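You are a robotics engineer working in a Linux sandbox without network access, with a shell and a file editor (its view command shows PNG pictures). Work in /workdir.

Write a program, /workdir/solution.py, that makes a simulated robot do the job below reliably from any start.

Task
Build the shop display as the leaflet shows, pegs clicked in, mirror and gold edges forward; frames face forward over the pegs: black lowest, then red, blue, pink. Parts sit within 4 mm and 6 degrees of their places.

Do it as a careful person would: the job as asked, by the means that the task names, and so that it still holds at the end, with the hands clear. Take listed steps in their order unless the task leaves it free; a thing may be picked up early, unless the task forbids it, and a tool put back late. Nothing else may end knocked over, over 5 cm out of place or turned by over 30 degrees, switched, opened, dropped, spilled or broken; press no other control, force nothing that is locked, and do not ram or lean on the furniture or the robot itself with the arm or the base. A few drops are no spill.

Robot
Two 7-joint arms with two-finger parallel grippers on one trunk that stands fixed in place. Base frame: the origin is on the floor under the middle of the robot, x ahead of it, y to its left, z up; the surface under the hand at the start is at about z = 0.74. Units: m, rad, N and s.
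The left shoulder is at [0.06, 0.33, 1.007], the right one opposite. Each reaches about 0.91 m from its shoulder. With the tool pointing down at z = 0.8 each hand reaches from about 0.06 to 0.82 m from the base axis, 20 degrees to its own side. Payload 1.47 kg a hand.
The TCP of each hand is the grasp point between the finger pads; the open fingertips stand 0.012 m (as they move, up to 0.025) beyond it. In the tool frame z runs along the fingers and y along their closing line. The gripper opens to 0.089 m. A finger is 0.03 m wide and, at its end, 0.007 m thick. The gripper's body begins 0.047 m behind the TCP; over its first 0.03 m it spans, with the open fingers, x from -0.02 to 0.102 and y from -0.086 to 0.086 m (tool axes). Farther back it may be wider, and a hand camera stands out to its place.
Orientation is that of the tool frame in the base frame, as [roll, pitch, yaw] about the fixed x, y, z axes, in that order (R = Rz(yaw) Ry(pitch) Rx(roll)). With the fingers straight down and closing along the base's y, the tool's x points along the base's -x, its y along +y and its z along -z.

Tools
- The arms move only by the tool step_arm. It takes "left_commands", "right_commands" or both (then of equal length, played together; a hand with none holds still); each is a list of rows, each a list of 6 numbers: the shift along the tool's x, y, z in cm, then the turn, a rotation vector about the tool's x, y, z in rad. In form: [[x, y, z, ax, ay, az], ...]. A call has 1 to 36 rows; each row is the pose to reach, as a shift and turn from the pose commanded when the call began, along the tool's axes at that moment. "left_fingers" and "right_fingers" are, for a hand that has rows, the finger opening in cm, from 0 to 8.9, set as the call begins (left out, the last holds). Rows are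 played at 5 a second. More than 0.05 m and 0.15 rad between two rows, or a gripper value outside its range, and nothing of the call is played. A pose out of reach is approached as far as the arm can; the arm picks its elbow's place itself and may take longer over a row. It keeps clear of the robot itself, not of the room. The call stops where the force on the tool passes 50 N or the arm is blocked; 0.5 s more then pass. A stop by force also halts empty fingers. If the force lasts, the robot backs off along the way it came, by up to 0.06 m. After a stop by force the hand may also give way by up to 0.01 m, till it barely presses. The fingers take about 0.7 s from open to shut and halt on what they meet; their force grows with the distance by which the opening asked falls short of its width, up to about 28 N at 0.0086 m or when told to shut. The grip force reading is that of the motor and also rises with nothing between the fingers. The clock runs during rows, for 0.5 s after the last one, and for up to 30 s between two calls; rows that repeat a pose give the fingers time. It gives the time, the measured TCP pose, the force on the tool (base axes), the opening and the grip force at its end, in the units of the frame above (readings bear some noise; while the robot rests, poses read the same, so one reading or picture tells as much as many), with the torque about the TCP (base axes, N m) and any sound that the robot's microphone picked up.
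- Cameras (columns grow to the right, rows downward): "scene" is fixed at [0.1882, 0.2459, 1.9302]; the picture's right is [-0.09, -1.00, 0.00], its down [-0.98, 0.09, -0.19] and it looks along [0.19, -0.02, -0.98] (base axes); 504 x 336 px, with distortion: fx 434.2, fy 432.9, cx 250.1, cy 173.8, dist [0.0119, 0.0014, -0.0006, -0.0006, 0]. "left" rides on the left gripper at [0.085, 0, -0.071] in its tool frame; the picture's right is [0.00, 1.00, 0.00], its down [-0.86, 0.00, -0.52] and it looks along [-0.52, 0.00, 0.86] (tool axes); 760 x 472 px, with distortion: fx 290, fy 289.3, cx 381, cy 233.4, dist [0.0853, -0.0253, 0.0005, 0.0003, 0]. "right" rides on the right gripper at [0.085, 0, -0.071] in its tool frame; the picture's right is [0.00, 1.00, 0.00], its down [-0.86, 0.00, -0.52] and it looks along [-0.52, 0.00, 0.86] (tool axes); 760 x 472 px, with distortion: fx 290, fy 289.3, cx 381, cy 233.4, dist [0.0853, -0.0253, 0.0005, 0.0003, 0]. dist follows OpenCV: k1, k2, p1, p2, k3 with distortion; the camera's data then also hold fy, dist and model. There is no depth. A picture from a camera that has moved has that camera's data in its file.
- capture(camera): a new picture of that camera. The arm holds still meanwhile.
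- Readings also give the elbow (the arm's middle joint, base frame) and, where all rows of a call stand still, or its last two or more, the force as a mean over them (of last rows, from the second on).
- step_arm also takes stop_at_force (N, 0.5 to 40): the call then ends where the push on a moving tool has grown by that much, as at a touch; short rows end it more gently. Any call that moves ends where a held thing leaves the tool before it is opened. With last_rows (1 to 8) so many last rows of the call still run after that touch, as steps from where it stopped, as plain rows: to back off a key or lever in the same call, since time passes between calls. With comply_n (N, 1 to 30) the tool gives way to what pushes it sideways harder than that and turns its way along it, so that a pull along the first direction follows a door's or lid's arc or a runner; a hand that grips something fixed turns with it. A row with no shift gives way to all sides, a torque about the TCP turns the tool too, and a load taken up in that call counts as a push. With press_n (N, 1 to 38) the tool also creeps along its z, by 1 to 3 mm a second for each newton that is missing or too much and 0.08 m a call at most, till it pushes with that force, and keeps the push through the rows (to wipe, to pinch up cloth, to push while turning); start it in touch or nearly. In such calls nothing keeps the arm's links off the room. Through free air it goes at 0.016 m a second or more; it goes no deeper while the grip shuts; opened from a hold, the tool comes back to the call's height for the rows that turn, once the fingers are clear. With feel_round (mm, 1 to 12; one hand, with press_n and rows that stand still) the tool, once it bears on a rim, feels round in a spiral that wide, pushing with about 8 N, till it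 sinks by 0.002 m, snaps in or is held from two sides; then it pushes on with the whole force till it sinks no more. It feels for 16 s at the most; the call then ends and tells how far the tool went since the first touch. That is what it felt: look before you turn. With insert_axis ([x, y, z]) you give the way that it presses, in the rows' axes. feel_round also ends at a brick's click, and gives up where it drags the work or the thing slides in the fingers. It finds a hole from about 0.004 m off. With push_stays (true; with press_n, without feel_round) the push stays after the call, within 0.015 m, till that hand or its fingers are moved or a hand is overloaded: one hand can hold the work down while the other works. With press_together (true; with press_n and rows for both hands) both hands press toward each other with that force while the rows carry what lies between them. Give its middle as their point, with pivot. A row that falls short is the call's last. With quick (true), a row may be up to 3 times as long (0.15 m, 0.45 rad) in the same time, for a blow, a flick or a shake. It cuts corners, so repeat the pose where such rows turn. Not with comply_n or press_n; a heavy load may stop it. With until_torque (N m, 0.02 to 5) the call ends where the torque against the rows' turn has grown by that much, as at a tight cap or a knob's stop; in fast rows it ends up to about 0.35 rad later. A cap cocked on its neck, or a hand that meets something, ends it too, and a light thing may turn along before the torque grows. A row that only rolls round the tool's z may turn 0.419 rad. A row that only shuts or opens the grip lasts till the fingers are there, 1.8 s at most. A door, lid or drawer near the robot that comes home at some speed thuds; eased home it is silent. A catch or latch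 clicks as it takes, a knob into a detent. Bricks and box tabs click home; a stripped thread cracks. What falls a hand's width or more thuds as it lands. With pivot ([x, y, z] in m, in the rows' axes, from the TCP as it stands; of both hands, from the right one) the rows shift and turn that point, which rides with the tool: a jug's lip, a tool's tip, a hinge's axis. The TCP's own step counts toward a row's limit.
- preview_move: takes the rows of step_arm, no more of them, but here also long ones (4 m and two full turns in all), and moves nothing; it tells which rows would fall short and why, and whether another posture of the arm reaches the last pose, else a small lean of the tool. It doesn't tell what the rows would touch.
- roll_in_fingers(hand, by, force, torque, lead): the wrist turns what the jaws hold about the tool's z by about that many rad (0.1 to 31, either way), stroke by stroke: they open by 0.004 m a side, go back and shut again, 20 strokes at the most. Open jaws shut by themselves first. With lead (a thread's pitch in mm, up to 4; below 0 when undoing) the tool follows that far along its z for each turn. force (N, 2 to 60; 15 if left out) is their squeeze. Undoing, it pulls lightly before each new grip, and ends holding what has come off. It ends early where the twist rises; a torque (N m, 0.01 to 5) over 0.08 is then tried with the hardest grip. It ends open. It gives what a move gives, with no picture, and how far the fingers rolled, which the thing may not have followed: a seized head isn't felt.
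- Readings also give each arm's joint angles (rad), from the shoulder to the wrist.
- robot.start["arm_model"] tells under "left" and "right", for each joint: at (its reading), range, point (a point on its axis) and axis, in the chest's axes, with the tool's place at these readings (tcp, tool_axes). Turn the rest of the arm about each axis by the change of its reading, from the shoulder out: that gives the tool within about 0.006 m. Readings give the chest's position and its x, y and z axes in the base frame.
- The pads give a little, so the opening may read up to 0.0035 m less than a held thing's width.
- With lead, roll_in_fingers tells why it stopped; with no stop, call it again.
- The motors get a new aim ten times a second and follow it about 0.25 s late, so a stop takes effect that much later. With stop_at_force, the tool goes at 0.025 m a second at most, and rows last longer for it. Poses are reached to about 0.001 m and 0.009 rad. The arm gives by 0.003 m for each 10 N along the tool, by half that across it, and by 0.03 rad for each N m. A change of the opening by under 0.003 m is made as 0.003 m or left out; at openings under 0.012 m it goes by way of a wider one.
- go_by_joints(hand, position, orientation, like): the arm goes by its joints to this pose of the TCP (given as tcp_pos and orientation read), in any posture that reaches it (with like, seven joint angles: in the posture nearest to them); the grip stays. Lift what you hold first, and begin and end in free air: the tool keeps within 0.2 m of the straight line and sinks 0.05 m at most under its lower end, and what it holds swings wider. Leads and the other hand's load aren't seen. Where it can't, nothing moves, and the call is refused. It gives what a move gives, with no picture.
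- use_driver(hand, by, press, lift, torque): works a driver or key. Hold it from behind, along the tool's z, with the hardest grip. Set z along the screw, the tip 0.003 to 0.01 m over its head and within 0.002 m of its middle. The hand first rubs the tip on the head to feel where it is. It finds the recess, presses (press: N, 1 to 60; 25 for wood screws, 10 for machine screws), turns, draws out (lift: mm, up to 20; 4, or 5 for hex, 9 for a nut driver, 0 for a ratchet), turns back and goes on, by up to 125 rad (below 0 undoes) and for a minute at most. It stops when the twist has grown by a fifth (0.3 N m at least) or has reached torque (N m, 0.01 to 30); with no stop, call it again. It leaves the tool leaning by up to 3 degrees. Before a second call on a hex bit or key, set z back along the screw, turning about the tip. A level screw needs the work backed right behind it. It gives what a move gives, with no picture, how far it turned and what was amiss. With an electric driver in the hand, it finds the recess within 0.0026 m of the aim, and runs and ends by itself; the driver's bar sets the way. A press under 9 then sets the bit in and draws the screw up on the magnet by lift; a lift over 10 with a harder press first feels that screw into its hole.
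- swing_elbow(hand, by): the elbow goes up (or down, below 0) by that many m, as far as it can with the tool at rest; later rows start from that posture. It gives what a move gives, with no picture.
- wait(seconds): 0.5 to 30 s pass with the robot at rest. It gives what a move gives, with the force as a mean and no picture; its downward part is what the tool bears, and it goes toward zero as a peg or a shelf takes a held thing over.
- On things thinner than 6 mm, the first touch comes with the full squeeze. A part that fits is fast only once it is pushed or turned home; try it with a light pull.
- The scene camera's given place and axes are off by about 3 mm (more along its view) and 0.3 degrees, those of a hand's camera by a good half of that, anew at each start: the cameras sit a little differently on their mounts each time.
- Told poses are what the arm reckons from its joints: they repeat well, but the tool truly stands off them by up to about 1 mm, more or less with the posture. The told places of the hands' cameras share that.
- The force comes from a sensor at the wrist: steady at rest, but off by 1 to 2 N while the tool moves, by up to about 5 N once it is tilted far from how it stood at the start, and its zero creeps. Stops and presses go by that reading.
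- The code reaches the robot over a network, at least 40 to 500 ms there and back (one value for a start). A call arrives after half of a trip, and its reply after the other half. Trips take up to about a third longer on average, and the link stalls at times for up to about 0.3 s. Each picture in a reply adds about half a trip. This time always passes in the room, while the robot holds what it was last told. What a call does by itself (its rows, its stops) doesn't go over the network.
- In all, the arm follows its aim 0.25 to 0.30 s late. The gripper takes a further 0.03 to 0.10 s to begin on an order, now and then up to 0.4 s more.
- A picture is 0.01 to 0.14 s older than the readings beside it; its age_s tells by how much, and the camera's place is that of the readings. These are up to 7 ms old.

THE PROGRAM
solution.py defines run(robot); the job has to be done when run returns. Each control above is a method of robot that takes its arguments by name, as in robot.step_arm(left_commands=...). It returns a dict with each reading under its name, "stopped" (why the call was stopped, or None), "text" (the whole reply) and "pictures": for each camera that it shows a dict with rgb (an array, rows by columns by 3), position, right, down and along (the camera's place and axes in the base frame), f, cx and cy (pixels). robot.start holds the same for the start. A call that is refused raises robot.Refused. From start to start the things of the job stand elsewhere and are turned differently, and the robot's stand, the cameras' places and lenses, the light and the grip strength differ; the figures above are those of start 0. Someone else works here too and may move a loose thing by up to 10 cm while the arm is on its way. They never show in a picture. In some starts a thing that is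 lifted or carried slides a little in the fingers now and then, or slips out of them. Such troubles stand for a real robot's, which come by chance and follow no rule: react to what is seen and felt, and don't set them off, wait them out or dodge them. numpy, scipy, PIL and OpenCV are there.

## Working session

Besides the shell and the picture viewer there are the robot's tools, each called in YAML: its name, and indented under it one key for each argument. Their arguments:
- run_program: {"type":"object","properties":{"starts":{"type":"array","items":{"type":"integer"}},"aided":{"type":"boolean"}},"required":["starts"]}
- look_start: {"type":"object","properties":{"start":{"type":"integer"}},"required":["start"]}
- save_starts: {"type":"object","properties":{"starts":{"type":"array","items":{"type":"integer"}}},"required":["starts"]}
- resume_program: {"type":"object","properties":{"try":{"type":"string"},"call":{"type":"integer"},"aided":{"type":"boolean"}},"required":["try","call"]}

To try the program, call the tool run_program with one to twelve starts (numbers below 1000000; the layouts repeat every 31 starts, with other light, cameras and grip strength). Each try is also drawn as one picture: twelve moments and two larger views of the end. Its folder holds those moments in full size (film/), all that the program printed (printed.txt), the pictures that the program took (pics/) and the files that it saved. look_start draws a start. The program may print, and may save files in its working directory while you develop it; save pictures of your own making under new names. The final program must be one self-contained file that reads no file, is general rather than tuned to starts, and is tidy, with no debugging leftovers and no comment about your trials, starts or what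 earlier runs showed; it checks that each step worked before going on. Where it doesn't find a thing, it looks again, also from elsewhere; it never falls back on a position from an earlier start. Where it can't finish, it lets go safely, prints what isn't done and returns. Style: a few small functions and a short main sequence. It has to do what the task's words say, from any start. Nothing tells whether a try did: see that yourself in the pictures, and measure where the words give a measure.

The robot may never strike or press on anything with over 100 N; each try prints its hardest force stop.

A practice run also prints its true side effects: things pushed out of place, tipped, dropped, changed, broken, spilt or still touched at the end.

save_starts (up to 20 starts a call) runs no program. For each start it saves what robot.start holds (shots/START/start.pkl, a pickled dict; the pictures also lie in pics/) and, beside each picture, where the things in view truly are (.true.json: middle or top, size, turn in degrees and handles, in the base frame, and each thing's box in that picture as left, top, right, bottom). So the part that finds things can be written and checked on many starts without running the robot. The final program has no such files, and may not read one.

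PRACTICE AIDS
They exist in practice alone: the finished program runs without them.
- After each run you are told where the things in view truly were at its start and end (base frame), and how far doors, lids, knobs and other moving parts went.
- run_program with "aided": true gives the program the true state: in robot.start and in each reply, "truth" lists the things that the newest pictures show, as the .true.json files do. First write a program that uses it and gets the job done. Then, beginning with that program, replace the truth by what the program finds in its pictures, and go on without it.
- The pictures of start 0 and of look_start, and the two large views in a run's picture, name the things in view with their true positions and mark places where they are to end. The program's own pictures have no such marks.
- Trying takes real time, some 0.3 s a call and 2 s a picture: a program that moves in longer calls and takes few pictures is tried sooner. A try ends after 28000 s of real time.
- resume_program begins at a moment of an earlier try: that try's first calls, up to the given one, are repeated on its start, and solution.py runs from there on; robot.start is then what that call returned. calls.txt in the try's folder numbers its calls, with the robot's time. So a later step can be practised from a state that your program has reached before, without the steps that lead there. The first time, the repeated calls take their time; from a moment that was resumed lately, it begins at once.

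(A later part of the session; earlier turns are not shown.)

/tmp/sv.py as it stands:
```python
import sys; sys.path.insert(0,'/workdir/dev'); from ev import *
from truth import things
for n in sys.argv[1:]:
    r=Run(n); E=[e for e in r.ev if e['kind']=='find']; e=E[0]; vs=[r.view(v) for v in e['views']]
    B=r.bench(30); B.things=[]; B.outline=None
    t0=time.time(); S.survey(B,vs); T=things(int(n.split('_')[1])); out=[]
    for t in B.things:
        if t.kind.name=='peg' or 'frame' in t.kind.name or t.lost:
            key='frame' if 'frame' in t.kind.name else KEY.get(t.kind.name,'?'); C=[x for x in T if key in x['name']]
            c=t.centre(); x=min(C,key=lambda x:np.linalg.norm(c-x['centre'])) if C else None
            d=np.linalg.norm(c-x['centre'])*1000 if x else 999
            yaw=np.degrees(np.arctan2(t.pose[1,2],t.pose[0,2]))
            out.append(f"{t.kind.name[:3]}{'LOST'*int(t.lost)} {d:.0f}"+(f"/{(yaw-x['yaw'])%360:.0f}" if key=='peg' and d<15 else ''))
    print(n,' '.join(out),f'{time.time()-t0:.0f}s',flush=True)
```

```bash
cd /workdir && cat src/g_skills.py src/h_run.py; cat dev/build.sh dev/trace.py dev/wrap.txt
```

```text
# ---------------------------------------------------------------- picking, handing over and seating

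def raised(where, height):
    return pose(height * Z) @ where


def close_on(arm, thing, grasp):
    """Shuts the fingers on a thing, which the pads draw to their middle."""
    arm.set_fingers(0)
    if abs(arm.width - grasp['width']) > 2.5 * MM + thing.kind.wobble * 0.08:
        raise Trouble(f'the fingers missed the {thing.kind.name}')
    meant = inverse(grasp['tool'])
    error = place(inverse(arm.pose) @ thing.pose, grasp['at']) - place(meant, grasp['at'])
    arm.held, arm.grip = thing, pose(error * (1, 0, 1)) @ meant


def let_go(arm, away=None):
    """Opens the fingers a little and draws the hand back."""
    arm.held = None
    arm.set_fingers(arm.width + RELEASE)
    arm.shift(HOVER * (way_out(arm.aim) if away is None else away), 0.012)


def take_hold(bench, thing, hold):
    """Brings the open fingers round a thing and shuts them, looking on the way whether it is still there."""
    arm, grasp = hold.arm, hold.grasp

    def goal(back=0):
        tool = thing.pose @ grasp['entry']
        return pose(back * way_out(tool)) @ tool

    def look_again(tolerance):
        planned, view = goal(), bench.look(arm)
        thing.lost = not track(bench, thing, [view])
        if thing.lost or np.greater(offset(goal(), planned, 0.02 * Z), (tolerance, 25 * tolerance)).any():
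            raise Trouble(f'the {thing.kind.name} is not where it was')
        return view

    shun(bench, thing, hold)
    bench.travel(arm, goal(HOVER), grasp['opening'])
    view = look_again(0.014)
    for other in bench.loose():
        if other is not thing and not other.lost and clearance(moved(grasp['taking'], thing.pose)[None], other.boxes())[0] < 0.015:
            track(bench, other, [view])
    if np.isinf(hold_costs([arm], thing.pose[None], grasp[None], True, bench.boxes(thing))):
        raise Trouble(f'there is no room round the {thing.kind.name}')
    try:
        arm.creep([goal(HOVER), goal()], 0.005, 6)
        look_again(0.006)
        if offset(arm.pose, goal())[0] > 1.5 * MM:
            arm.creep([goal()], 0.003, 6)
        if offset(arm.pose, goal())[0] > 3 * MM:
            raise Trouble(f'the fingers met something at the {thing.kind.name}')
        close_on(arm, thing, grasp)
    except Trouble:
        thing.lost = True
        arm.set_fingers(grasp['opening'])
        arm.shift(HOVER * way_out(arm.aim))
        raise


def shun(bench, owner, hold):
    """Makes a hold that is being tried at a thing or a seat, and those like it, dearer for the next time."""
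    apart, angle = offset(owner.kind.grasps['entry'], hold.grasp['entry'])
    owner.shunned[bench.arms.index(hold.arm)] += 2.5 * np.exp(-apart / 0.02 - angle / 0.5)


def pick(bench, thing, hold):
    take_hold(bench, thing, hold)
    thing.fallen, thing.origin, thing.shunned = False, thing.pose, 0 * thing.shunned
    hold.arm.shift(0.04 * Z, 0.008)


def take_over(bench, giver, hold):
    """Brings the other hand round the held thing, going by its own camera, and shuts it."""
    thing, taker, grasp, play = giver.held, hold.arm, hold.grasp, Play(1.5 * MM, 0.02, 1.5 * MM, 0.02)
    track_held(bench, giver, aside=False)
    bench.travel(taker, thing.pose @ grasp['tool'] @ pose(-0.035 * Z), grasp['opening'])
    giver.set_fingers(0)
    found = refit(thing.kind.shape, [bench.look(taker)], bench.boxes(thing), [thing.pose], play, replace(play, shift=4 * MM, lift=4 * MM))
    thing.pose = found.pose if found.share > SEEN else thing.pose
    goal = thing.pose @ grasp['tool']
    taker.creep([goal @ pose(-0.03 * Z), goal], 0.005, 5)
    if offset(taker.pose, goal)[0] < 3 * MM:
        with contextlib.suppress(Trouble):
            close_on(taker, thing, grasp)
    if not taker.held:
        taker.set_fingers(grasp['opening'])
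        taker.shift(-0.04 * taker.aim[:3, 2])
        giver.set_fingers(0)


def hand_over(bench, plan):
    giver, taker = plan.first.arm, plan.second.arm
    bench.travel(giver, plan.meeting @ inverse(giver.grip))
    for _ in range(3):
        take_over(bench, giver, plan.second)
        if taker.held:
            let_go(giver, -giver.aim[:3, 2])
            return taker.set_fingers(0)
    raise Trouble(f'the {giver.held.kind.name} could not be handed over')


def put_down(bench, arm, spot):
    thing = arm.held
    bench.travel(arm, raised(spot, 0.035) @ inverse(arm.grip))
    track_held(bench, arm)
    goal = spot @ inverse(arm.grip)
    arm.creep([raised(goal, 0.03), raised(goal, 0.008)], 0.005, 3)
    arm.creep([raised(goal, -0.5 * MM)], 0.002, 3)
    let_go(arm)
    thing.pose = settled(bench, thing, thing.pose)
    thing.lost = thing.fallen = not track(bench, thing, [bench.look(arm)])


def seat_pose(bench, seat, views):
    """Where a seat is, going by the whole display and then by the parts that bear it."""
    bench.plinth.lost = not (track(bench, bench.plinth, views, 0.004) or track(bench, bench.plinth, views, 0.05))
    others, play = bench.boxes(*(each.thing for each in seat.on)), Play(0.4 * MM, 0.002, 0.2 * MM, 0.0005)
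    found = fit(shape_of(*seat.on), views, others, bench.plinth.pose, play, pivot=seat.at[:3, 3])
    return (found.pose if found.share > SEEN else bench.plinth.pose) @ seat.at


def misfit(thing, where):
    """How far a thing is from a pose, as a share of what is let pass."""
    shape, poses = thing.kind.shape, where @ thing.kind.twins
    apart, angles = offset(thing.pose, poses, shape.centre)
    angles = math.acos(min(1, thing.pose[:3, 2] @ where[:3, 2])) / 3 if shape is PEG else angles
    proud = place(thing.pose - poses, shape.corners)[..., 2].max(1) * bool(thing.kind.push)
    return np.maximum(np.maximum(apart, 0.85 * proud) / (3.2 * MM), angles / 0.08).min()


def insert(bench, arm, seat, twin):
    """Brings the held part into its seat, looking again at each stage, and lets go once it is seen to be in."""
    thing, kind, where = arm.held, seat.kind, bench.plinth.pose @ seat.at

    def goal(above, ahead=kind.sidestep):
        return where @ pose(np.array([0, -ahead, above]) * MM) @ twin @ inverse(arm.grip)

    def look_again(aside=None):
        nonlocal where
        where = seat_pose(bench, seat, track_held(bench, arm, aside))
        return misfit(thing, where) < 1

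    def lower():
        if bench.plinth.lost or offset(arm.aim, goal(kind.depth + 26))[0] > 0.014:
            return False
        arm.creep([goal(kind.depth + 20), goal(kind.depth + 5)], 0.005, 5)
        look_again(False)
        if bench.plinth.lost or offset(arm.aim, goal(kind.depth + 5))[0] > 0.007:
            return False
        arm.creep([goal(kind.depth + 3, 0)] * 2 + [goal(-1, 0)], 0.002, 4)
        if kind.push and (arm.pose - goal(0))[2, 3] > 2.2 * MM:
            arm.feel_down(kind.push)
        return look_again(False) or look_again(True)

    for _ in range(5):
        bench.travel(arm, goal(kind.depth + 26))
        start = arm.aim
        look_again()
        if lower():
            return let_go(arm)
        arm.shift((start - arm.aim)[2, 3] * Z, 0.006)
        if bench.plinth.lost:
            bench.park(arm)
            seek(bench, bench.plinth)
            where = bench.plinth.pose @ seat.at
    raise Trouble(f'the {kind.name} does not go into its place')


def click_in(bench, arm, seat, clicks):
    """Presses a peg with the shut fingertips, harder each time, unless or until it has clicked."""
    touch = pose(place(bench.plinth.pose @ seat.at, 21 * MM * Z) + tip_of(0) * Z - arm.aim[:3, 3]) @ arm.aim
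    if arm.clicks == clicks:
        arm.play(straight(arm.aim, raised(touch, 0.02), 0.015), 0)
        arm.set_fingers(0)
        for force in (18, 28, 40, 40):
            if arm.clicks == clicks:
                arm.creep([raised(touch, 0.004), raised(touch, -0.024)], 0.002, force)
        arm.shift(0.04 * Z)
        arm.set_fingers(0.03)
    return arm.clicks > clicks


def sits_right(bench, seat, thing, views):
    """Measures a part against its seat."""
    where, shape = seat_pose(bench, seat, views), thing.kind.shape
    play = Play(2.5 * MM, 5 * MM / shape.size, 2.5 * MM, 2.5 * MM / shape.size)
    found = refit(shape, views, bench.boxes(thing), [thing.pose], play, replace(play, shift=4 * MM, lift=4 * MM))
    if found.share > SEEN:
        thing.pose = found.pose
    return not bench.plinth.lost and found.share > SEEN and misfit(thing, where) < 1


def confirm(bench, seat, thing, views):
    """Enters a part in its seat if these views, or else two closer ones, show it there. If not, it counts as loose again."""
    seat.thing = None
    points, distance = place(bench.plinth.pose @ seat.at, thing.kind.shape.corners), 0.15 + thing.kind.shape.size / 2
    if sits_right(bench, seat, thing, views) or sits_right(bench, seat, thing, look_round(bench, points, distance)):
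        seat.thing = thing
        bench.note(bench.plinth, bench.plinth.pose)
    else:
        thing.lost = thing.fallen = True
        raise Trouble(f'the {thing.kind.name} does not sit right')


def draw_display(bench):
    """Takes hold of a seated side panel and draws the display to its site."""
    seats, grasps, around = bench.seats[1:3], KINDS['side panel'].grasps, bench.boxes(*(seat.thing for seat in bench.built()))
    costs = np.array([pick_costs(bench, seat.thing, bench.boxes(seat.thing)) for seat in seats])
    costs += hold_costs(bench.arms, np.array([bench.site @ seat.at for seat in seats]), grasps, False, around).swapaxes(0, 1)
    for seat, hand, grasp in cheapest(costs, 1):
        arm, motion = bench.arms[hand], bench.site @ inverse(settled(bench, bench.plinth, bench.plinth.pose))
        take_hold(bench, seats[seat].thing, Hold(arm, grasps[grasp]))
        start = arm.pose
        arm.creep([motion @ arm.aim], 0.004, 16)
        bench.note(bench.plinth, arm.pose @ inverse(start) @ bench.plinth.pose)
        let_go(arm)
        bench.plinth.lost = not track(bench, bench.plinth, [bench.look(arm)], 0.02)


# ---------------------------------------------------------------- the job

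def empty_hands(bench):
    """Puts down whatever a hand still holds: where it came from, on a clear spot, or else just as it is held."""
    for arm in (arm for arm in bench.arms if arm.held):
        thing, grasp, around = arm.held, np.zeros(1, GRASP), bench.boxes(arm.held)
        grasp['tool'], grasp['leaving'] = inverse(arm.grip), moved(swept_hand(arm.width, arm.width + RELEASE), inverse(arm.grip))
        as_held = raised(thing.pose, TABLE - corners(thing.boxes())[..., 2].min())
        for spots in (thing.origin[None], *(free_spots(bench, thing, rest, around, 200) for rest in (thing.kind.resting[0], as_held))):
            for _, spot, _ in cheapest(hold_costs([arm], spots, grasp, False, around), 3) if arm.held and len(spots) else ():
                with contextlib.suppress(Trouble):
                    if arm.held:
                        put_down(bench, arm, spots[spot])


def attempt(step, bench, *arguments):
    """Runs a step. If it goes wrong, tells so and frees the hands."""
    try:
        step(bench, *arguments)
    except Trouble as trouble:
        print(trouble)
        empty_hands(bench)


def find_lost(bench, kind=None):
    """Seeks the plinth and the parts that have gone out of sight; a second time only those of the kind that is needed."""
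    for thing in [bench.plinth, *bench.loose()]:
        if thing.lost and (thing is bench.plinth or not thing.sought or bench.loose(kind)[0] is thing):
            attempt(seek, bench, thing)


def outlook(bench, thing):
    """The seat that a part will go to, the site of the display by then, and what will stand round the part."""
    seat = next(seat for seat in bench.seats if seat.kind is thing.kind and not seat.thing)
    site = bench.plinth.pose if bench.site is None else bench.site
    used = {each.kind for each in bench.seats[:bench.seats.index(seat)]} - {seat.kind}
    gone = [each.thing for each in bench.built()] + [each for each in bench.loose() if each.kind in used]
    return seat, site, joined([bench.boxes(thing, *gone), display_before(bench, seat, site)])


def set_aside(bench, thing, keep_out):
    """Moves a part to a spot from where it can go to its seat later."""
    seat, site, later = outlook(bench, thing)
    plan = plan_aside(bench, thing, pick_costs(bench, thing, bench.boxes(thing)), Seating(bench, seat, site, later), joined([later, keep_out]))
    if not plan.first:
        raise Trouble(f'there is no way to put the {thing.kind.name} aside')
    pick(bench, thing, plan.first)
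    put_down(bench, plan.first.arm, plan.spot)


def unblock(bench, thing):
    """Puts aside a neighbour that keeps the hands from a part."""
    for other in sorted(bench.loose(), key=lambda other: length(other.centre() - thing.centre()))[1:5]:
        if np.isfinite(pick_costs(bench, thing, bench.boxes(thing, other))).any():
            return set_aside(bench, other, moved(box('grey', 70, 70, 70), pose(thing.centre())))
    raise Trouble(f'the hands can not get at the {thing.kind.name}')


def make_room(bench):
    """Puts aside the parts that the display would run into on the way to its site, or would shut in as it grows."""
    way = joined([] if bench.site is None else [swept_plinth(bench, bench.site)])
    for thing in bench.loose():
        if not thing.lost and thing.kind.shape not in (PANEL, MIRROR):
            later = pick_costs(bench, thing, outlook(bench, thing)[2]).min()
            now = pick_costs(bench, thing, bench.boxes(thing)).min() if later > 4 else later
            if math.isinf(now) and math.isinf(later):
                attempt(unblock, bench, thing)
            elif later > now + 4 or clearance(thing.boxes()[None], way)[0] < 0.012:
                attempt(set_aside, bench, thing, way)


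def prepare(bench):
    """Makes room for the display and, once its side panels stand, draws it nearer if it is too far away."""
    for _ in range(5):
        find_lost(bench)
        bench.site, before = choose_site(bench), [thing.pose for thing in bench.things]
        make_room(bench)
        if all(thing.pose is was and not (thing.lost and not thing.sought) for thing, was in zip(bench.things, before)):
            if bench.site is None or not bench.seats[2].thing:
                return
            attempt(draw_display, bench)
    bench.site = None


def bring(bench, seat):
    """Takes a part to its seat, or a step nearer to it."""
    things = [thing for thing in bench.loose(seat.kind) if not thing.lost]
    if not things:
        return
    seating = Seating(bench, seat, bench.plinth.pose, bench.boxes(*things))
    plans = ((thing, best_plan(bench, thing, seating)) for thing in sorted(things, key=lambda thing: not thing.fallen))
    thing, plan = next(((thing, plan) for thing, plan in plans if plan.first), (things[0], None))
    if plan is None:
        return unblock(bench, thing)
    pick(bench, thing, plan.first)
    if plan.spot is not None:
        return put_down(bench, plan.first.arm, plan.spot)
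    if plan.second:
        hand_over(bench, plan)
    hold = plan.second or plan.first
    clicks = hold.arm.clicks
    shun(bench, seat, hold)
    insert(bench, hold.arm, seat, plan.twin)
    seat.clicked = thing.kind.shape is not PEG or click_in(bench, hold.arm, seat, clicks)
    confirm(bench, seat, thing, [bench.look(hold.arm)])


def fill(bench, seat):
    """Gets a part of the right kind into a seat, in as many goes as that takes."""
    for _ in range(12):
        if not seat.thing and not any(arm.held for arm in bench.arms):
            find_lost(bench, seat.kind)
            attempt(bring, bench, seat)
    if not seat.thing:
        raise Trouble(f'no {seat.kind.name} could be put in its place')


def inspect(bench):
    """Looks the display over, and puts right those of its free parts that have been upset."""
    free = [seat for seat in bench.seats if not any(seat in other.on for other in bench.seats)]
    views = look_round(bench, place(bench.plinth.pose, np.array([seat.at[:3, 3] for seat in free])), 0.3, 3)
    for seat in free:
        attempt(confirm, bench, seat, seat.thing, views)
    for seat in free:
        fill(bench, seat)


def build(bench):
    survey(bench, overview(bench))
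    for seat in bench.seats[1:]:
        if seat in bench.seats[1:4:2]:
            prepare(bench)
        fill(bench, seat)
    inspect(bench)


def run(robot):
    cv2.setNumThreads(1)
    bench = Bench(robot)
    attempt(build, bench)
    for arm in bench.arms:
        attempt(Bench.park, bench, arm)
    missing = [seat.kind.name for seat in bench.seats if not (seat.thing and seat.clicked)]
    print('not done: ' + ', '.join(missing) if missing else 'the display is built')
#!/bin/bash
# build.sh [limit]  -> dev build ; build.sh final -> final build
cd /workdir
if [ "$1" = final ]; then cat src/*.py > solution.py; else
{ cat src/*.py; echo; echo "_LIMIT = ${1:-2500}"; echo "_WRAP = '$(cat dev/wrap.txt)'"; cat dev/trace.py; } > solution.py; fi
python -m py_compile solution.py && wc -l solution.py


# ================================================================ DEV TRACE (not part of the final program)
import pickle, time, traceback
_T = dict(call=0, clock=0.0, depth=0, truth=[], vis=0, cpu=time.process_time())
_LOG, _EV = open('log.txt', 'w', buffering=1), open('events.pkl', 'wb')
def _f(v, k=1000, d=1): return '(' + ' '.join(f'{x * k:.{d}f}' for x in np.ravel(v)) + ')'
def _log(s): _LOG.write(f"{_T['clock']:6.0f} #{_T['call']:<4d}" + ' ' * _T['depth'] + s + '\n')
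_NAMES = {'plinth': 'plinth', 'side panel': 'side panel', 'shelf': 'shelf', 'peg': 'peg', 'mirror': 'mirror panel', 'header': 'header', 'name plate': 'name plate'}
def _truth(thing):
    key = 'frame' if 'frame' in thing.kind.name else _NAMES.get(thing.kind.name)
    c = [t for t in _T['truth'] if key and key in t.get('name', '') and 'centre' in t]
    if not c or thing.pose is None: return ''
    mine = place(thing.pose, np.array([0, 2.5, 23.3]) * MM) if key == 'frame' else thing.centre()
    t = min(c, key=lambda t: length(mine - t['centre']))
    return f" | est-true {_f(mine - t['centre'])} yaw {t.get('yaw')} tilt {t.get('tilt')}"
def _where(T):
    return f"{_f(T[:3, 3], d=0)} yaw {math.degrees(math.atan2(T[1, 0], T[0, 0])):.1f} tilt {math.degrees(math.acos(np.clip(T[2, 2], -1, 1))):.1f}"
def _show(a):
    if isinstance(a, Thing): return a.kind.name + '@' + ('?' if a.pose is None else _f(a.centre(), d=0))
    if isinstance(a, Seat): return f'seat {a.kind.name} {_f(a.at[:3, 3], d=0)}'
    if isinstance(a, Arm): return a.side
    if isinstance(a, Kind): return a.name
    if isinstance(a, Hold): return f"{a.arm.side} grasp at{_f(a.grasp['at'], d=0)} z{_f(a.grasp['entry'][:3, 2], 1, 2)} x{_f(a.grasp['entry'][:3, 0], 1, 2)} w{a.grasp['width'] * 1000:.0f}" + ' lean' * bool(np.abs(a.grasp['entry'] - a.grasp['tool']).max() > 1e-6)
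    if isinstance(a, Plan): return f'plan {a.cost:.1f} ' + ' > '.join(_show(h) for h in (a.first, a.second) if h) + ('' if a.spot is None else ' spot ' + _where(a.spot))
    if isinstance(a, np.ndarray) and a.shape == (4, 4): return _where(a)
    if isinstance(a, (float, int, bool, np.bool_)): return f'{a:.3g}'
    return ''
def _state(bench): return [(t.kind.name, t.pose, t.lost, t.fallen, next((k for k, s in enumerate(bench.seats) if s.thing is t), None)) for t in bench.things]
def _wrap(name, owner=None):
    f = getattr(owner, name) if owner else globals()[name]
    def g(*a, **k):
        _log(name + ' ' + ' '.join(filter(None, map(_show, a)))); _T['depth'] += 1; t0 = time.process_time()
        if name in ('bring', 'prepare', 'seek', 'inspect'):
            b = a[0]; pickle.dump(dict(kind='state', name=name, call=_T['call'], things=_state(b), outline=b.outline, arms=[(x.aim, x.joints, x.width, x.mount, x.gain) for x in b.arms]), _EV)
        try:
            r = f(*a, **k)
            extra = ''
            if name == 'track': extra = _where(a[1].pose) + _truth(a[1])
            if name == 'track_held': extra = _where(a[1].held.pose) + _truth(a[1].held)
            if name == 'sits_right': extra = _where(a[2].pose) + _truth(a[2])
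            if name == 'survey':
                for t in a[0].things: _log(f'  {t.kind.name} {_where(t.pose)} {"LOST" * bool(t.lost)}')
            if name in ('best_plan', 'choose_site', 'plan_aside'): extra = f'cpu {time.process_time() - t0:.1f}'
            if _show(r) or extra: _log('= ' + _show(r) + ' ' + extra)
            return r
        except Trouble as e:
            if not getattr(e, 'told', 0): _log('TROUBLE ' + str(e)); e.told = 1
            raise
        finally: _T['depth'] -= 1
    setattr(owner, name, g) if owner else globals().__setitem__(name, g)
for _n in _WRAP.split():
    if _n in globals(): _wrap(_n)
_wrap('move', Bench); _wrap('feel_down', Arm)
_misfit = misfit
def misfit(thing, where):
    r = _misfit(thing, where); k = offset(thing.pose, where @ thing.kind.twins, thing.kind.shape.centre)[1].argmin(); d = inverse(where) @ thing.pose @ inverse(thing.kind.twins[k])
    _log(f'misfit {r:.2f} {_f(place(d, thing.kind.shape.centre) - thing.kind.shape.centre)} {_f(turn_of(d), 57.3)}'); return r
_vinit = View.__init__
def _view(self, picture, *a): _vinit(self, picture, *a); self.file = picture.get('file')
View.__init__ = _view
_shape_of, _SHAPES = shape_of, {}
def shape_of(*seats):
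    r = _shape_of(*seats); _SHAPES[id(r)] = [next(k for k, s in enumerate(leaflet_seats()) if s.kind is seat.kind and np.allclose(s.at, seat.at)) for seat in seats]; return r
def _names(shape): return _SHAPES.get(id(shape)) or next((k.name for k in KINDS.values() if k.shape is shape), '')
def _vision(name):
    f = globals()[name]
    def g(shape, views, others, *a, **k):
        _T['vis'] += 1; t0 = time.process_time()
        try: r = f(shape, views, others, *a, **k)
        finally: _T['vis'] -= 1
        if not _T['vis']:
            s = a[0] if name == 'fit' else a[0][0]
            _log(f'{name} share {r.share:.2f} of {r.expected}' + ('' if name == 'find' else f' moved {_f(place(r.pose, shape.centre) - place(s, shape.centre))} {_f(turn_of(r.pose @ inverse(s)), 57.3)}') + f' cpu {time.process_time() - t0:.1f}')
            pickle.dump(dict(kind=name, call=_T['call'], names=_names(shape), boxes=shape.boxes, views=[(v.file, v.camera, v.robot_boxes, v.gain) for v in views], others=others,
                             args=[vars(x) if isinstance(x, Play) else None if callable(x) else x for x in a], result=vars(r), truth=_T['truth']), _EV); _EV.flush()
        return r
    globals()[name] = g
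for _n in ('fit', 'refit', 'find'): _vision(_n)
_fill = fill
def fill(bench, seat):
    if all(s.thing for s in seat.on):
        try: _fill(bench, seat)
        except Trouble as e: print('GAVE UP', e); _log('GAVE UP ' + str(e))
class _Enough(BaseException): pass
class _Robot:
    def __init__(self, robot): self._r = robot
    def __getattr__(self, name):
        f = getattr(self._r, name)
        if name in ('start', 'Refused'): return f
        def g(**k):
            if _T['clock'] > _LIMIT: raise _Enough
            r = f(**k); _T['call'] += 1; _T['clock'] = r.get('clock', _T['clock'])
            if name == 'capture':
                r['pictures'][k['camera']]['file'] = f"{_T['call']:03d}_{k['camera']}"; _T['truth'] = r.get('truth') or []; _log('picture ' + k['camera'])
            else:
                s = 'left' if 'left_commands' in k else 'right'
                opt = ' '.join(f'{a.split("_")[-1] if "fing" in a else a}={np.round(b, 1)}' for a, b in k.items() if 'commands' not in a and a != 'insert_axis')
                heard = ' '.join(l for l in r['text'].split('\n') if l.split(':')[0] not in r or l.startswith('stopped') and r['stopped'])
                _log(f"{name[:4]} {s[0]} n={len(k.get(s + '_commands', ()))} {opt} -> {_f(r[s + '_tcp_pos'])} F{_f(r[s + '_force'], 1)} w{r[s + '_gripper_width'] * 1000:.1f} {heard[:230]}" + (' q' + _f(r[s + '_joint angles'], 1, 2) if len(k.get(s + '_commands', ())) > 6 and 'stop_at_force' not in k else ''))
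            return r
        return g
_run = run
def run(robot):
    try: _run(_Robot(robot))
    except _Enough: print('time limit')
    except Exception: _log(traceback.format_exc()); print(traceback.format_exc()[-400:])
    print(f"clock {_T['clock']:.0f} calls {_T['call']} cpu {time.process_time() - _T['cpu']:.0f}")
overview survey track track_held seek look_at best_plan choose_site close_on let_go take_hold take_over hand_over put_down seat_pose insert click_in sits_right confirm draw_display empty_hands set_aside unblock make_room prepare bring inspect
```

```bash
cd /workdir && cat dev/rp.py dev/lg.py dev/ev.py sub.py
```

```text
# replay helpers for traced runs
import sys; sys.path.insert(0,'/workdir'); sys.path.insert(0,'/workdir/dev')
from dv import *; from geo import loadpic; from mont import mont; import pickle,re,time
S=load('h'); np.set_printoptions(precision=2,suppress=True,linewidth=170)
class Run:
    def __init__(r,name):
        r.dir='/workdir/runs/'+(name if 'start' in name else name.replace('_','_start')); r.ev=[]; f=open(r.dir+'/events.pkl','rb')
        while True:
            try: r.ev.append(pickle.load(f))
            except Exception: break
        mine=[f'{int(m[1]):03d}_{m[2]}' for m in (re.match(r'\s*\d+ #(\d+)\s+picture (\w+)',l) for l in open(r.dir+'/log.txt')) if m]
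        files=sorted((p[:-4] for p in glob.glob(r.dir+'/pics/*.png') if not p.split('/')[-1].startswith('000')),key=lambda p:int(p.split('/')[-1].split('_')[0]))
        r.files=dict(zip(mine,files)); r.cache={}
    def view(r,v):
        key=(v[0],v[1].tobytes())
        if key not in r.cache: r.cache[key]=S.View(loadpic(r.files[v[0]]),*v[1:])
        return r.cache[key]
    def at(r,call,kind=None): return [e for e in r.ev if e['call']==call and e['kind']!='state' and kind in (None,e['kind'])]
    def args(r,e): return shape(e['boxes']),[r.view(v) for v in e['views']],e['others'],*[S.Play(**a) if isinstance(a,dict) else a for a in e['args']]
    def pic(r,call): return [f for k,f in r.files.items() if int(k.split('_')[0])==call][0]+'.png'
    def bench(r,call,name=None):
        e=[e for e in r.ev if e['kind']=='state' and e['call']<=call and name in (None,e['name'])][-1]; s=int(r.dir.split('start')[1])%31
        class R: start=pickle.load(open(f'/workdir/shots/{s}/start.pkl','rb'))
        B=S.Bench(R); B.outline=e['outline']; kinds={**S.KINDS,**{k.name:k for g in S.STOCK for k,_ in g}}
        for n,p,l,f,k in e['things']:
            B.things.append(S.Thing(kinds[n],p,l,f))
            if k is not None: B.seats[k].thing=B.things[-1]
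        for a,(aim,q,w,m,g) in zip(B.arms,e['arms']): a.aim=a.pose=aim; a.joints=q; a.width=w; a.mount=m; a.gain=g
        return B
_shapes={}
def shape(boxes):
    for sh in [k.shape for k in S.KINDS.values()]:
        if sh.boxes.shape==boxes.shape and (sh.boxes['paint']==boxes['paint']).all() and np.abs(sh.boxes['pose']-boxes['pose']).max()<0.002: return sh
    if boxes.tobytes() not in _shapes: _shapes[boxes.tobytes()]=S.Shape(boxes)
    return _shapes[boxes.tobytes()]
def ov(v,items,others=None,sc=2,crop=True,pad=40):
    im=overlay(S,v,items,others,sc)[::-1,::-1]
    if crop:
        px,d=v.project(np.concatenate([S.place(T,sh.corners) for sh,T in items])); px=px[d>0.02]
        if len(px):
            a=np.clip(px.min(0)-pad,0,[700,420]).astype(int)*sc; b=np.maximum(np.clip(px.max(0)+pad,0,[760,472]).astype(int)*sc,a+50); im=im[a[1]:b[1],a[0]:b[0]]
    return im.copy()
def show(r,calls,kinds=('refit','fit','find'),W=620,cols=3,out='view/a.png',pad=30):
    ims,labels=[],[]
    for c in calls:
        c,idx=(c if isinstance(c,tuple) else (c,None))
        for k,e in enumerate(r.at(c)):
            if e['kind'] in kinds and (idx is None or k==idx):
                sh,vs,others,*_=r.args(e)
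                for v in vs[:3]:
                    im=ov(v,[(sh,e['result']['pose'])],others,3,True,pad); s=min(W/im.shape[1],W*0.65/im.shape[0])
                    ims.append(cv2.resize(im,None,fx=s,fy=s,interpolation=cv2.INTER_AREA if s<1 else cv2.INTER_CUBIC)); labels.append(f"{c}.{k} {e['result']['matched']/(e['result']['expected']+4):.2f}")
    mont(ims,min(cols,len(ims)),out,labels=labels)
if __name__=='__main__':
    show(Run(sys.argv[1]),[tuple(map(int,a.split('.'))) if '.' in a else int(a) for a in sys.argv[2:]])
import sys,re
# lg.py RUN from to : compact log
run=sys.argv[1]; a=int(sys.argv[2]) if len(sys.argv)>2 else 0; b=int(sys.argv[3]) if len(sys.argv)>3 else 10**9; deep=int(sys.argv[4]) if len(sys.argv)>4 else 99
out=[]
for l in open('/workdir/runs/'+run.replace('_','_start')+'/log.txt'):
    m=re.match(r'\s*(\d+) #(\d+)\s*?( *)(\S.*)',l[:].rstrip())
    if not m: out.append(l.rstrip()); continue
    t,c=int(m[1]),int(m[2]); s=m[4]; depth=len(l[12:])-len(l[12:].lstrip())
    if not a<=c<=b or depth>deep and 'TROUBLE' not in s: continue
    if s.startswith(('picture','seat_pose')): continue
    s=re.sub(r' cpu 0\.\d','',s); s=re.sub(r' q\(.*\)','',s); s=re.sub(r'; the commanded pose.*','',s); s=re.sub(r'stopped in row (\d+) \(\w+ hand\):',r'STOP\1',s)
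    s=s.replace('the force on the tool changed by as much as was asked','touch').replace('stop_at_force','saf').replace('refit share ','').replace('(0 0 0) yaw 0.0 tilt 0.0','').replace('est-true','e-t').replace('-0.0','0').replace('0.0 ','0 ')
    if out and (s.startswith('=') or m[4].startswith('refit') and re.search(r'\btrack',out[-1]) and 'moved' not in out[-1] or m[4].startswith('step') and re.match(r'\S+ +(move|close_on|let_go|feel_down)',out[-1])): out[-1]+=' '+s
    else: out.append(f'{c}'+' '*(1+depth)+s)
print('\n'.join(out))
import sys; sys.path.insert(0,'/workdir/dev'); from rp import *
KEY={'plinth':'plinth','side panel':'side panel','shelf':'shelf','peg':'peg','mirror':'mirror panel','header':'header','name plate':'name plate'}
def contexts(r):
    "for each vision event: the function it was called from and the log line of that"
    out=[]; stack={}
    for l in open(r.dir+'/log.txt'):
        if l[7:8]!='#': continue
        s=l[12:]; d=len(s)-len(s.lstrip()); s=s.strip(); stack[d]=s
        if re.match(r'(re)?fit |find ',s) and 'share' in s: out.append([stack.get(k,'') for k in range(d)])
    return out
def events(names):
    for n in names:
        r=Run(n); E=[e for e in r.ev if e['kind']!='state']
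        for e,c in zip(E,contexts(r)):
            e['ctx']=c; e['from']=c[-1].split()[0]; e['run']=r; e['id']=f"{n}#{e['call']}"; yield e
            if len(r.cache)>12: r.cache.clear()
def kind_of(e):
    sh=shape(e['boxes'])
    for k in S.KINDS.values():
        if k.shape is sh: return k
    return S.KINDS['plinth'] if e['boxes']['paint'][0]=='wood' else None
def truth_of(e,kind,T):
    key='frame' if 'frame' in kind.name else KEY[kind.name]; c=S.place(T,np.array([0,2.5,23.3])*1e-3 if key=='frame' else kind.shape.centre)
    C=[t for t in e['truth'] if key in t['name'] and 'holder' not in t['name'] and 'centre' in t]
    if not C: return None,None
    t=min(C,key=lambda t:np.linalg.norm(c-t['centre'])); return t,(c-t['centre'])*1000
def stats(label,D):
    D=np.array(D); print(f'{label:28s} n={len(D):3d} mean',D.mean(0),'sd',D.std(0),'p90',np.percentile(abs(D),90,axis=0),'max',abs(D).max(0))
SEATS=S.leaflet_seats(); OLD={'plinth':4,'side panel':11,'shelf':5,'peg':12,'mirror':3,'header':1,'name plate':1}
def identify(e):
    "kind and present shape for an event"
    if 'names' in e:
        n=e['names']
        if isinstance(n,str): return (S.KINDS[n],S.KINDS[n].shape) if n in S.KINDS else (None,None)
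        return (S.KINDS['plinth'] if n and n[0]==0 else None),n and S.shape_of(*(SEATS[k] for k in n))
    b=e['boxes']; p=b['paint'][0]
    if e['from']=='seat_pose': return None,None
    if p=='wood':
        n=list(np.cumsum([OLD[s.kind.name] for s in SEATS[:14]])); 
        return S.KINDS['plinth'],S.shape_of(*SEATS[:n.index(len(b))+1]) if len(b) in n else None
    for k in S.KINDS.values():
        if k.shape.boxes['paint'][0]==p and len(b)==len(k.shape.boxes): return k,k.shape
    return None,None
def sub(f,a,b):
    f='/workdir/src/'+f if '/' not in f else f
    s=open(f).read(); assert s.count(a)==1,(f,s.count(a),a); open(f,'w').write(s.replace(a,b))
def between(f,a,b,new):
    f='/workdir/src/'+f if '/' not in f else f
    s=open(f).read(); assert s.count(a)==1,(f,s.count(a),a); i=s.index(a); j=s.index(b,i+1) if b else len(s); open(f,'w').write(s[:i]+new+s[j:])
```

```bash
cd /workdir && cat dev/dry.py dev/both.sh dev/off.py dev/sv.py dev/dv.py; ls view | head -50; nproc; free -g; ls runs | tail -20
```

```text
# dry run: exact kinematics, perception that confirms what is believed
import sys; sys.path.insert(0,'/workdir'); sys.path.insert(0,'/workdir/dev')
L=list(map(int,sys.argv[1:])); sys.argv=['x']; from off import *; import traceback
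from scipy.spatial.transform import Rotation
class Mock:
    def __init__(m,B): m.B=B; m.t=0; m.pics=0; m.next_width=None; m.state={a.side:[a.aim.copy(),a.joints.copy(),0.089] for a in B.arms}
    def reply(m,text=''):
        r=dict(stopped=None,text=text)
        for s,(T,q,w) in m.state.items(): r.update({s+'_tcp_pos':T[:3,3],s+'_orientation':Rotation.from_matrix(T[:3,:3]).as_euler('xyz'),s+'_joint angles':q,s+'_gripper_width':w,s+'_force':np.zeros(3)})
        return r
    def step_arm(m,**k):
        for a in m.B.arms:
            rows=k.get(a.side+'_commands')
            if rows is None: continue
            st=m.state[a.side]; rows=np.array(rows); P=st[0]@S.pose(rows[:,:3]/100,rows[:,3:]); assert len(rows)<=36
            d,an=S.offset(np.r_[st[0][None],P[:-1]],P); assert d.max()<0.0501 and an.max()<0.1501,(d.max(),an.max())
            q,ok=a.chain.solve(P[-1:]); 
            if not ok[0]: print('  unreachable?',P[-1,:3,3])
            st[0],st[1]=P[-1],q[0]; m.t+=len(rows)*0.2+0.8
            f=k.get(a.side+'_fingers')
            if f is not None: st[2]=f/100 if f>0 else m.next_width if m.next_width else st[2] if a.held else 0
        return m.reply('heard: snap' if k.get('stop_at_force',0)>17 else '')
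LOG=[]
def note(name):
    f=getattr(S,name)
    def g(*a):
        t=[x for x in a if isinstance(x,(S.Thing,S.Seat))]; LOG.append(dict(set_aside='ASIDE:',unblock='UNBLOCK:',draw_display='DRAW',put_down='put',hand_over='H',insert='',seek='SEEK:')[name]+(t[0].kind.name[:3] if t else ''))
        if name=='draw_display': B=a[0]; LOG[-1]+=str(((B.site-B.plinth.pose)[:2,3]*1000).round())+f'{np.degrees(S.turn_of(B.site@S.inverse(B.plinth.pose))[2]):.0f}'
        return f(*a)
    setattr(S,name,g)
for n in 'set_aside unblock draw_display put_down hand_over insert'.split(): note(n)
co=S.close_on
def close_on(arm,thing,grasp):
    arm.robot.next_width=grasp['width']
    try: co(arm,thing,grasp)
    finally: arm.robot.next_width=None
S.close_on=close_on
def look(B,arm): arm.robot.pics+=1; return types.SimpleNamespace(camera=arm.pose@arm.mount)
S.Bench.look=look; S.overview=lambda B:[]; S.survey=lambda B,v:None
S.refit=lambda shape,views,others,starts,play,roam:S.Fit(starts[0],90,100); S.fit=lambda shape,views,others,start,play,**k:S.Fit(start,90,100)
def seek(B,t):
    sp=S.free_spots(B,t,t.kind.resting[0],B.boxes(t),50); t.pose=sp[np.argmin(sp[:,0,3]+abs(sp[:,1,3]))]; t.lost=False; LOG.append('SEEK:'+t.kind.name[:3])
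S.seek=seek; S.print=lambda *a:LOG.append('['+' '.join(map(str,a))+']')
Bench=S.Bench
for s in L:
    S.Bench=Bench; B=scene(s); m=Mock(B); LOG.clear(); t0=time.time()
    for a in B.arms: a.robot=m
    class F:
        park=Bench.park
        def __new__(c,r): return B
    S.Bench=F
    try: S.run(m)
    except Exception: traceback.print_exc()
    print(f'{s:2d}',' '.join(LOG),f'robot {m.t:.0f}s pics {m.pics} cpu {time.time()-t0:.0f}s',flush=True)
#!/bin/bash
# both.sh script starts...
s=$1; shift; a=(); b=(); k=0
for x in "$@"; do if ((k++%2)); then b+=($x); else a+=($x); fi; done
export OMP_NUM_THREADS=1
python $s ${a[@]} > /tmp/s0.txt 2>&1 & python $s ${b[@]} > /tmp/s1.txt 2>&1; wait; cat /tmp/s0.txt /tmp/s1.txt
# offline planner test with perfect perception
import sys; sys.path.insert(0,'/workdir')
from dv import *; from truth import things; import time,pickle
S=load('h'); np.set_printoptions(precision=2,suppress=True,linewidth=170)
def scene(s):
    class R: start=pickle.load(open(f'/workdir/shots/{s}/start.pkl','rb'))
    B=S.Bench(R); B.outline,L=pickle.load(open(f'/workdir/view/sv{s}.pkl','rb'))
    B.outline=cv2.convexHull(np.r_[B.outline,B.outline-[0.75,0]*(B.outline[:,:1]>B.outline[:,0].max()-0.05)].astype('f4'))[:,0]
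    kinds={**S.KINDS,**{k.name:k for g in S.STOCK for k,_ in g}}
    B.things=[S.Thing(kinds[n],p,l) for n,p,l in L]; B.seats[0].thing=B.things[0]
    TT=[true_pose(S,t) for t in things(s)]
    for t in B.things:
        if t.lost:
            key=[k for k in('header','frame','peg') if k in t.kind.name]
            for kk,_,T in TT:
                if [kk]==key and min(np.linalg.norm(o.centre()-S.place(T,t.kind.shape.centre)) for o in B.things if not o.lost and key[0] in o.kind.name or o is B.things[0])>0.016:
                    t.pose=S.settled(B,t,T); t.lost=False; break
    for a in B.arms: a.aim=a.pose=a.rest; a.joints=a.chain.solve(a.rest[None])[0][0]
    return B
def desc(t,p):
    g=p.first.grasp; z=(t.pose@g['entry'])[2,2]
    return f"{p.first.arm.side[0]}{'~' if abs(g['entry']-g['tool']).max()>1e-6 else ''}{np.degrees(np.arccos(np.clip(-z,-1,1))):.0f}"+('A' if p.spot is not None else 'H' if p.second else '')+f":{p.cost:.0f}"
if __name__=='__main__':
  for s in map(int,sys.argv[1:]):
    B=scene(s); line=f'{s:2d}'; t0=time.time()
    for seat in B.seats[1:]:
        C=sorted([t for t in B.loose() if t.kind is seat.kind],key=lambda t:(t.lost,t.pose[0,3])); out=''
        st=S.Seating(B,seat,B.boxes(*C)); t=C[0]
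        for k in range(3):
            for t in C:
                p=S.Plan() if t.lost else S.best_plan(B,t,st)
                if p.first: break
            else:
                t=C[0]; free=np.isfinite(S.pick_costs(B,t,S.box('grey',1,1,1))).any()
                out+='?' if t.lost else 'SEAT!' if np.isinf(st.costs).all() else 'PLAN!' if np.isfinite(S.pick_costs(B,t,B.boxes(t))).any() else 'BLOCK!' if free else 'FAR!'; break
            out+=desc(t,p)+'>'*(p.spot is not None)
            if p.spot is None: break
            t.pose=p.spot; C=[t]
        seat.thing=t; t.lost=False; B.note(B.plinth,B.plinth.pose); line+=f' {seat.kind.name[:2].upper()} {out}'
    print(line,f'{time.time()-t0:.0f}s',flush=True)
import sys; sys.path.insert(0,'/workdir')
from dv import *; from truth import things; import time,pickle
S=load('e'); np.set_printoptions(precision=1,suppress=True,linewidth=170); cv2.setNumThreads(1)
for s in map(int,sys.argv[1:]):
    class R: start=pickle.load(open(f'/workdir/shots/{s}/start.pkl','rb'))
    V,_=survey_views(S,s); TT=[true_pose(S,t) for t in things(s)]; B=S.Bench(R); t0=time.time(); S.survey(B,V); line=f'{s:2d}'
    for t in B.things:
        key=[k for k in('plinth','side','shelf','mirror','header','plate','frame','peg') if k in t.kind.name and 'rack' not in t.kind.name]; c=t.kind.shape.centre*(key!=['frame'])
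        if t.lost: line+=f' | {t.kind.name} LOST'; continue
        C=[T for kk,_,T in TT if [kk]==key]
        if C:
            T=min(C,key=lambda T:np.linalg.norm(S.place(T,c)-S.place(t.pose,c))); d=np.linalg.norm(S.place(T,c)-S.place(t.pose,c))*1000
            a=np.degrees(np.arccos(np.clip(T[:3,2]@t.pose[:3,2],-1,1))) if key==['peg'] else min(np.degrees(S.offset(T@w,t.pose)[1]) for w in t.kind.twins)
            if (d>4 or a>(15 if key==['peg'] else 3)) and not(key==['peg'] and d>25): line+=f' | {t.kind.name} {d:.0f}/{a:.0f}'
    print(line,f'{time.time()-t0:.0f}s',flush=True)
    pickle.dump((B.outline,[(t.kind.name,t.pose,t.lost) for t in B.things]),open(f'/workdir/view/sv{s}.pkl','wb'))
a.png
b.png
c.png
m1.png
m2.png
m3.png
sv0.pkl
sv1.pkl
sv10.pkl
sv11.pkl
sv12.pkl
sv13.pkl
sv14.pkl
sv15.pkl
sv16.pkl
sv17.pkl
sv18.pkl
sv19.pkl
sv2.pkl
sv20.pkl
sv21.pkl
sv22.pkl
sv23.pkl
sv24.pkl
sv25.pkl
sv26.pkl
sv27.pkl
sv28.pkl
sv29.pkl
sv3.pkl
sv30.pkl
sv4.pkl
sv5.pkl
sv6.pkl
sv7.pkl
sv8.pkl
sv9.pkl
2
               total        used        free      shared  buff/cache   available
Mem:               3           0           3           0           0           3
Swap:              0           0           0
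014_start0
014_start26
014_start6
014_start7
015_start0
015_start1
015_start11
015_start15
015_start26
015_start4
015_start6
015_start9
016_start0
016_start1
016_start17
016_start22
016_start26
016_start4
016_start6
016_start9cat: dev/dv.py: No such file or directory
```

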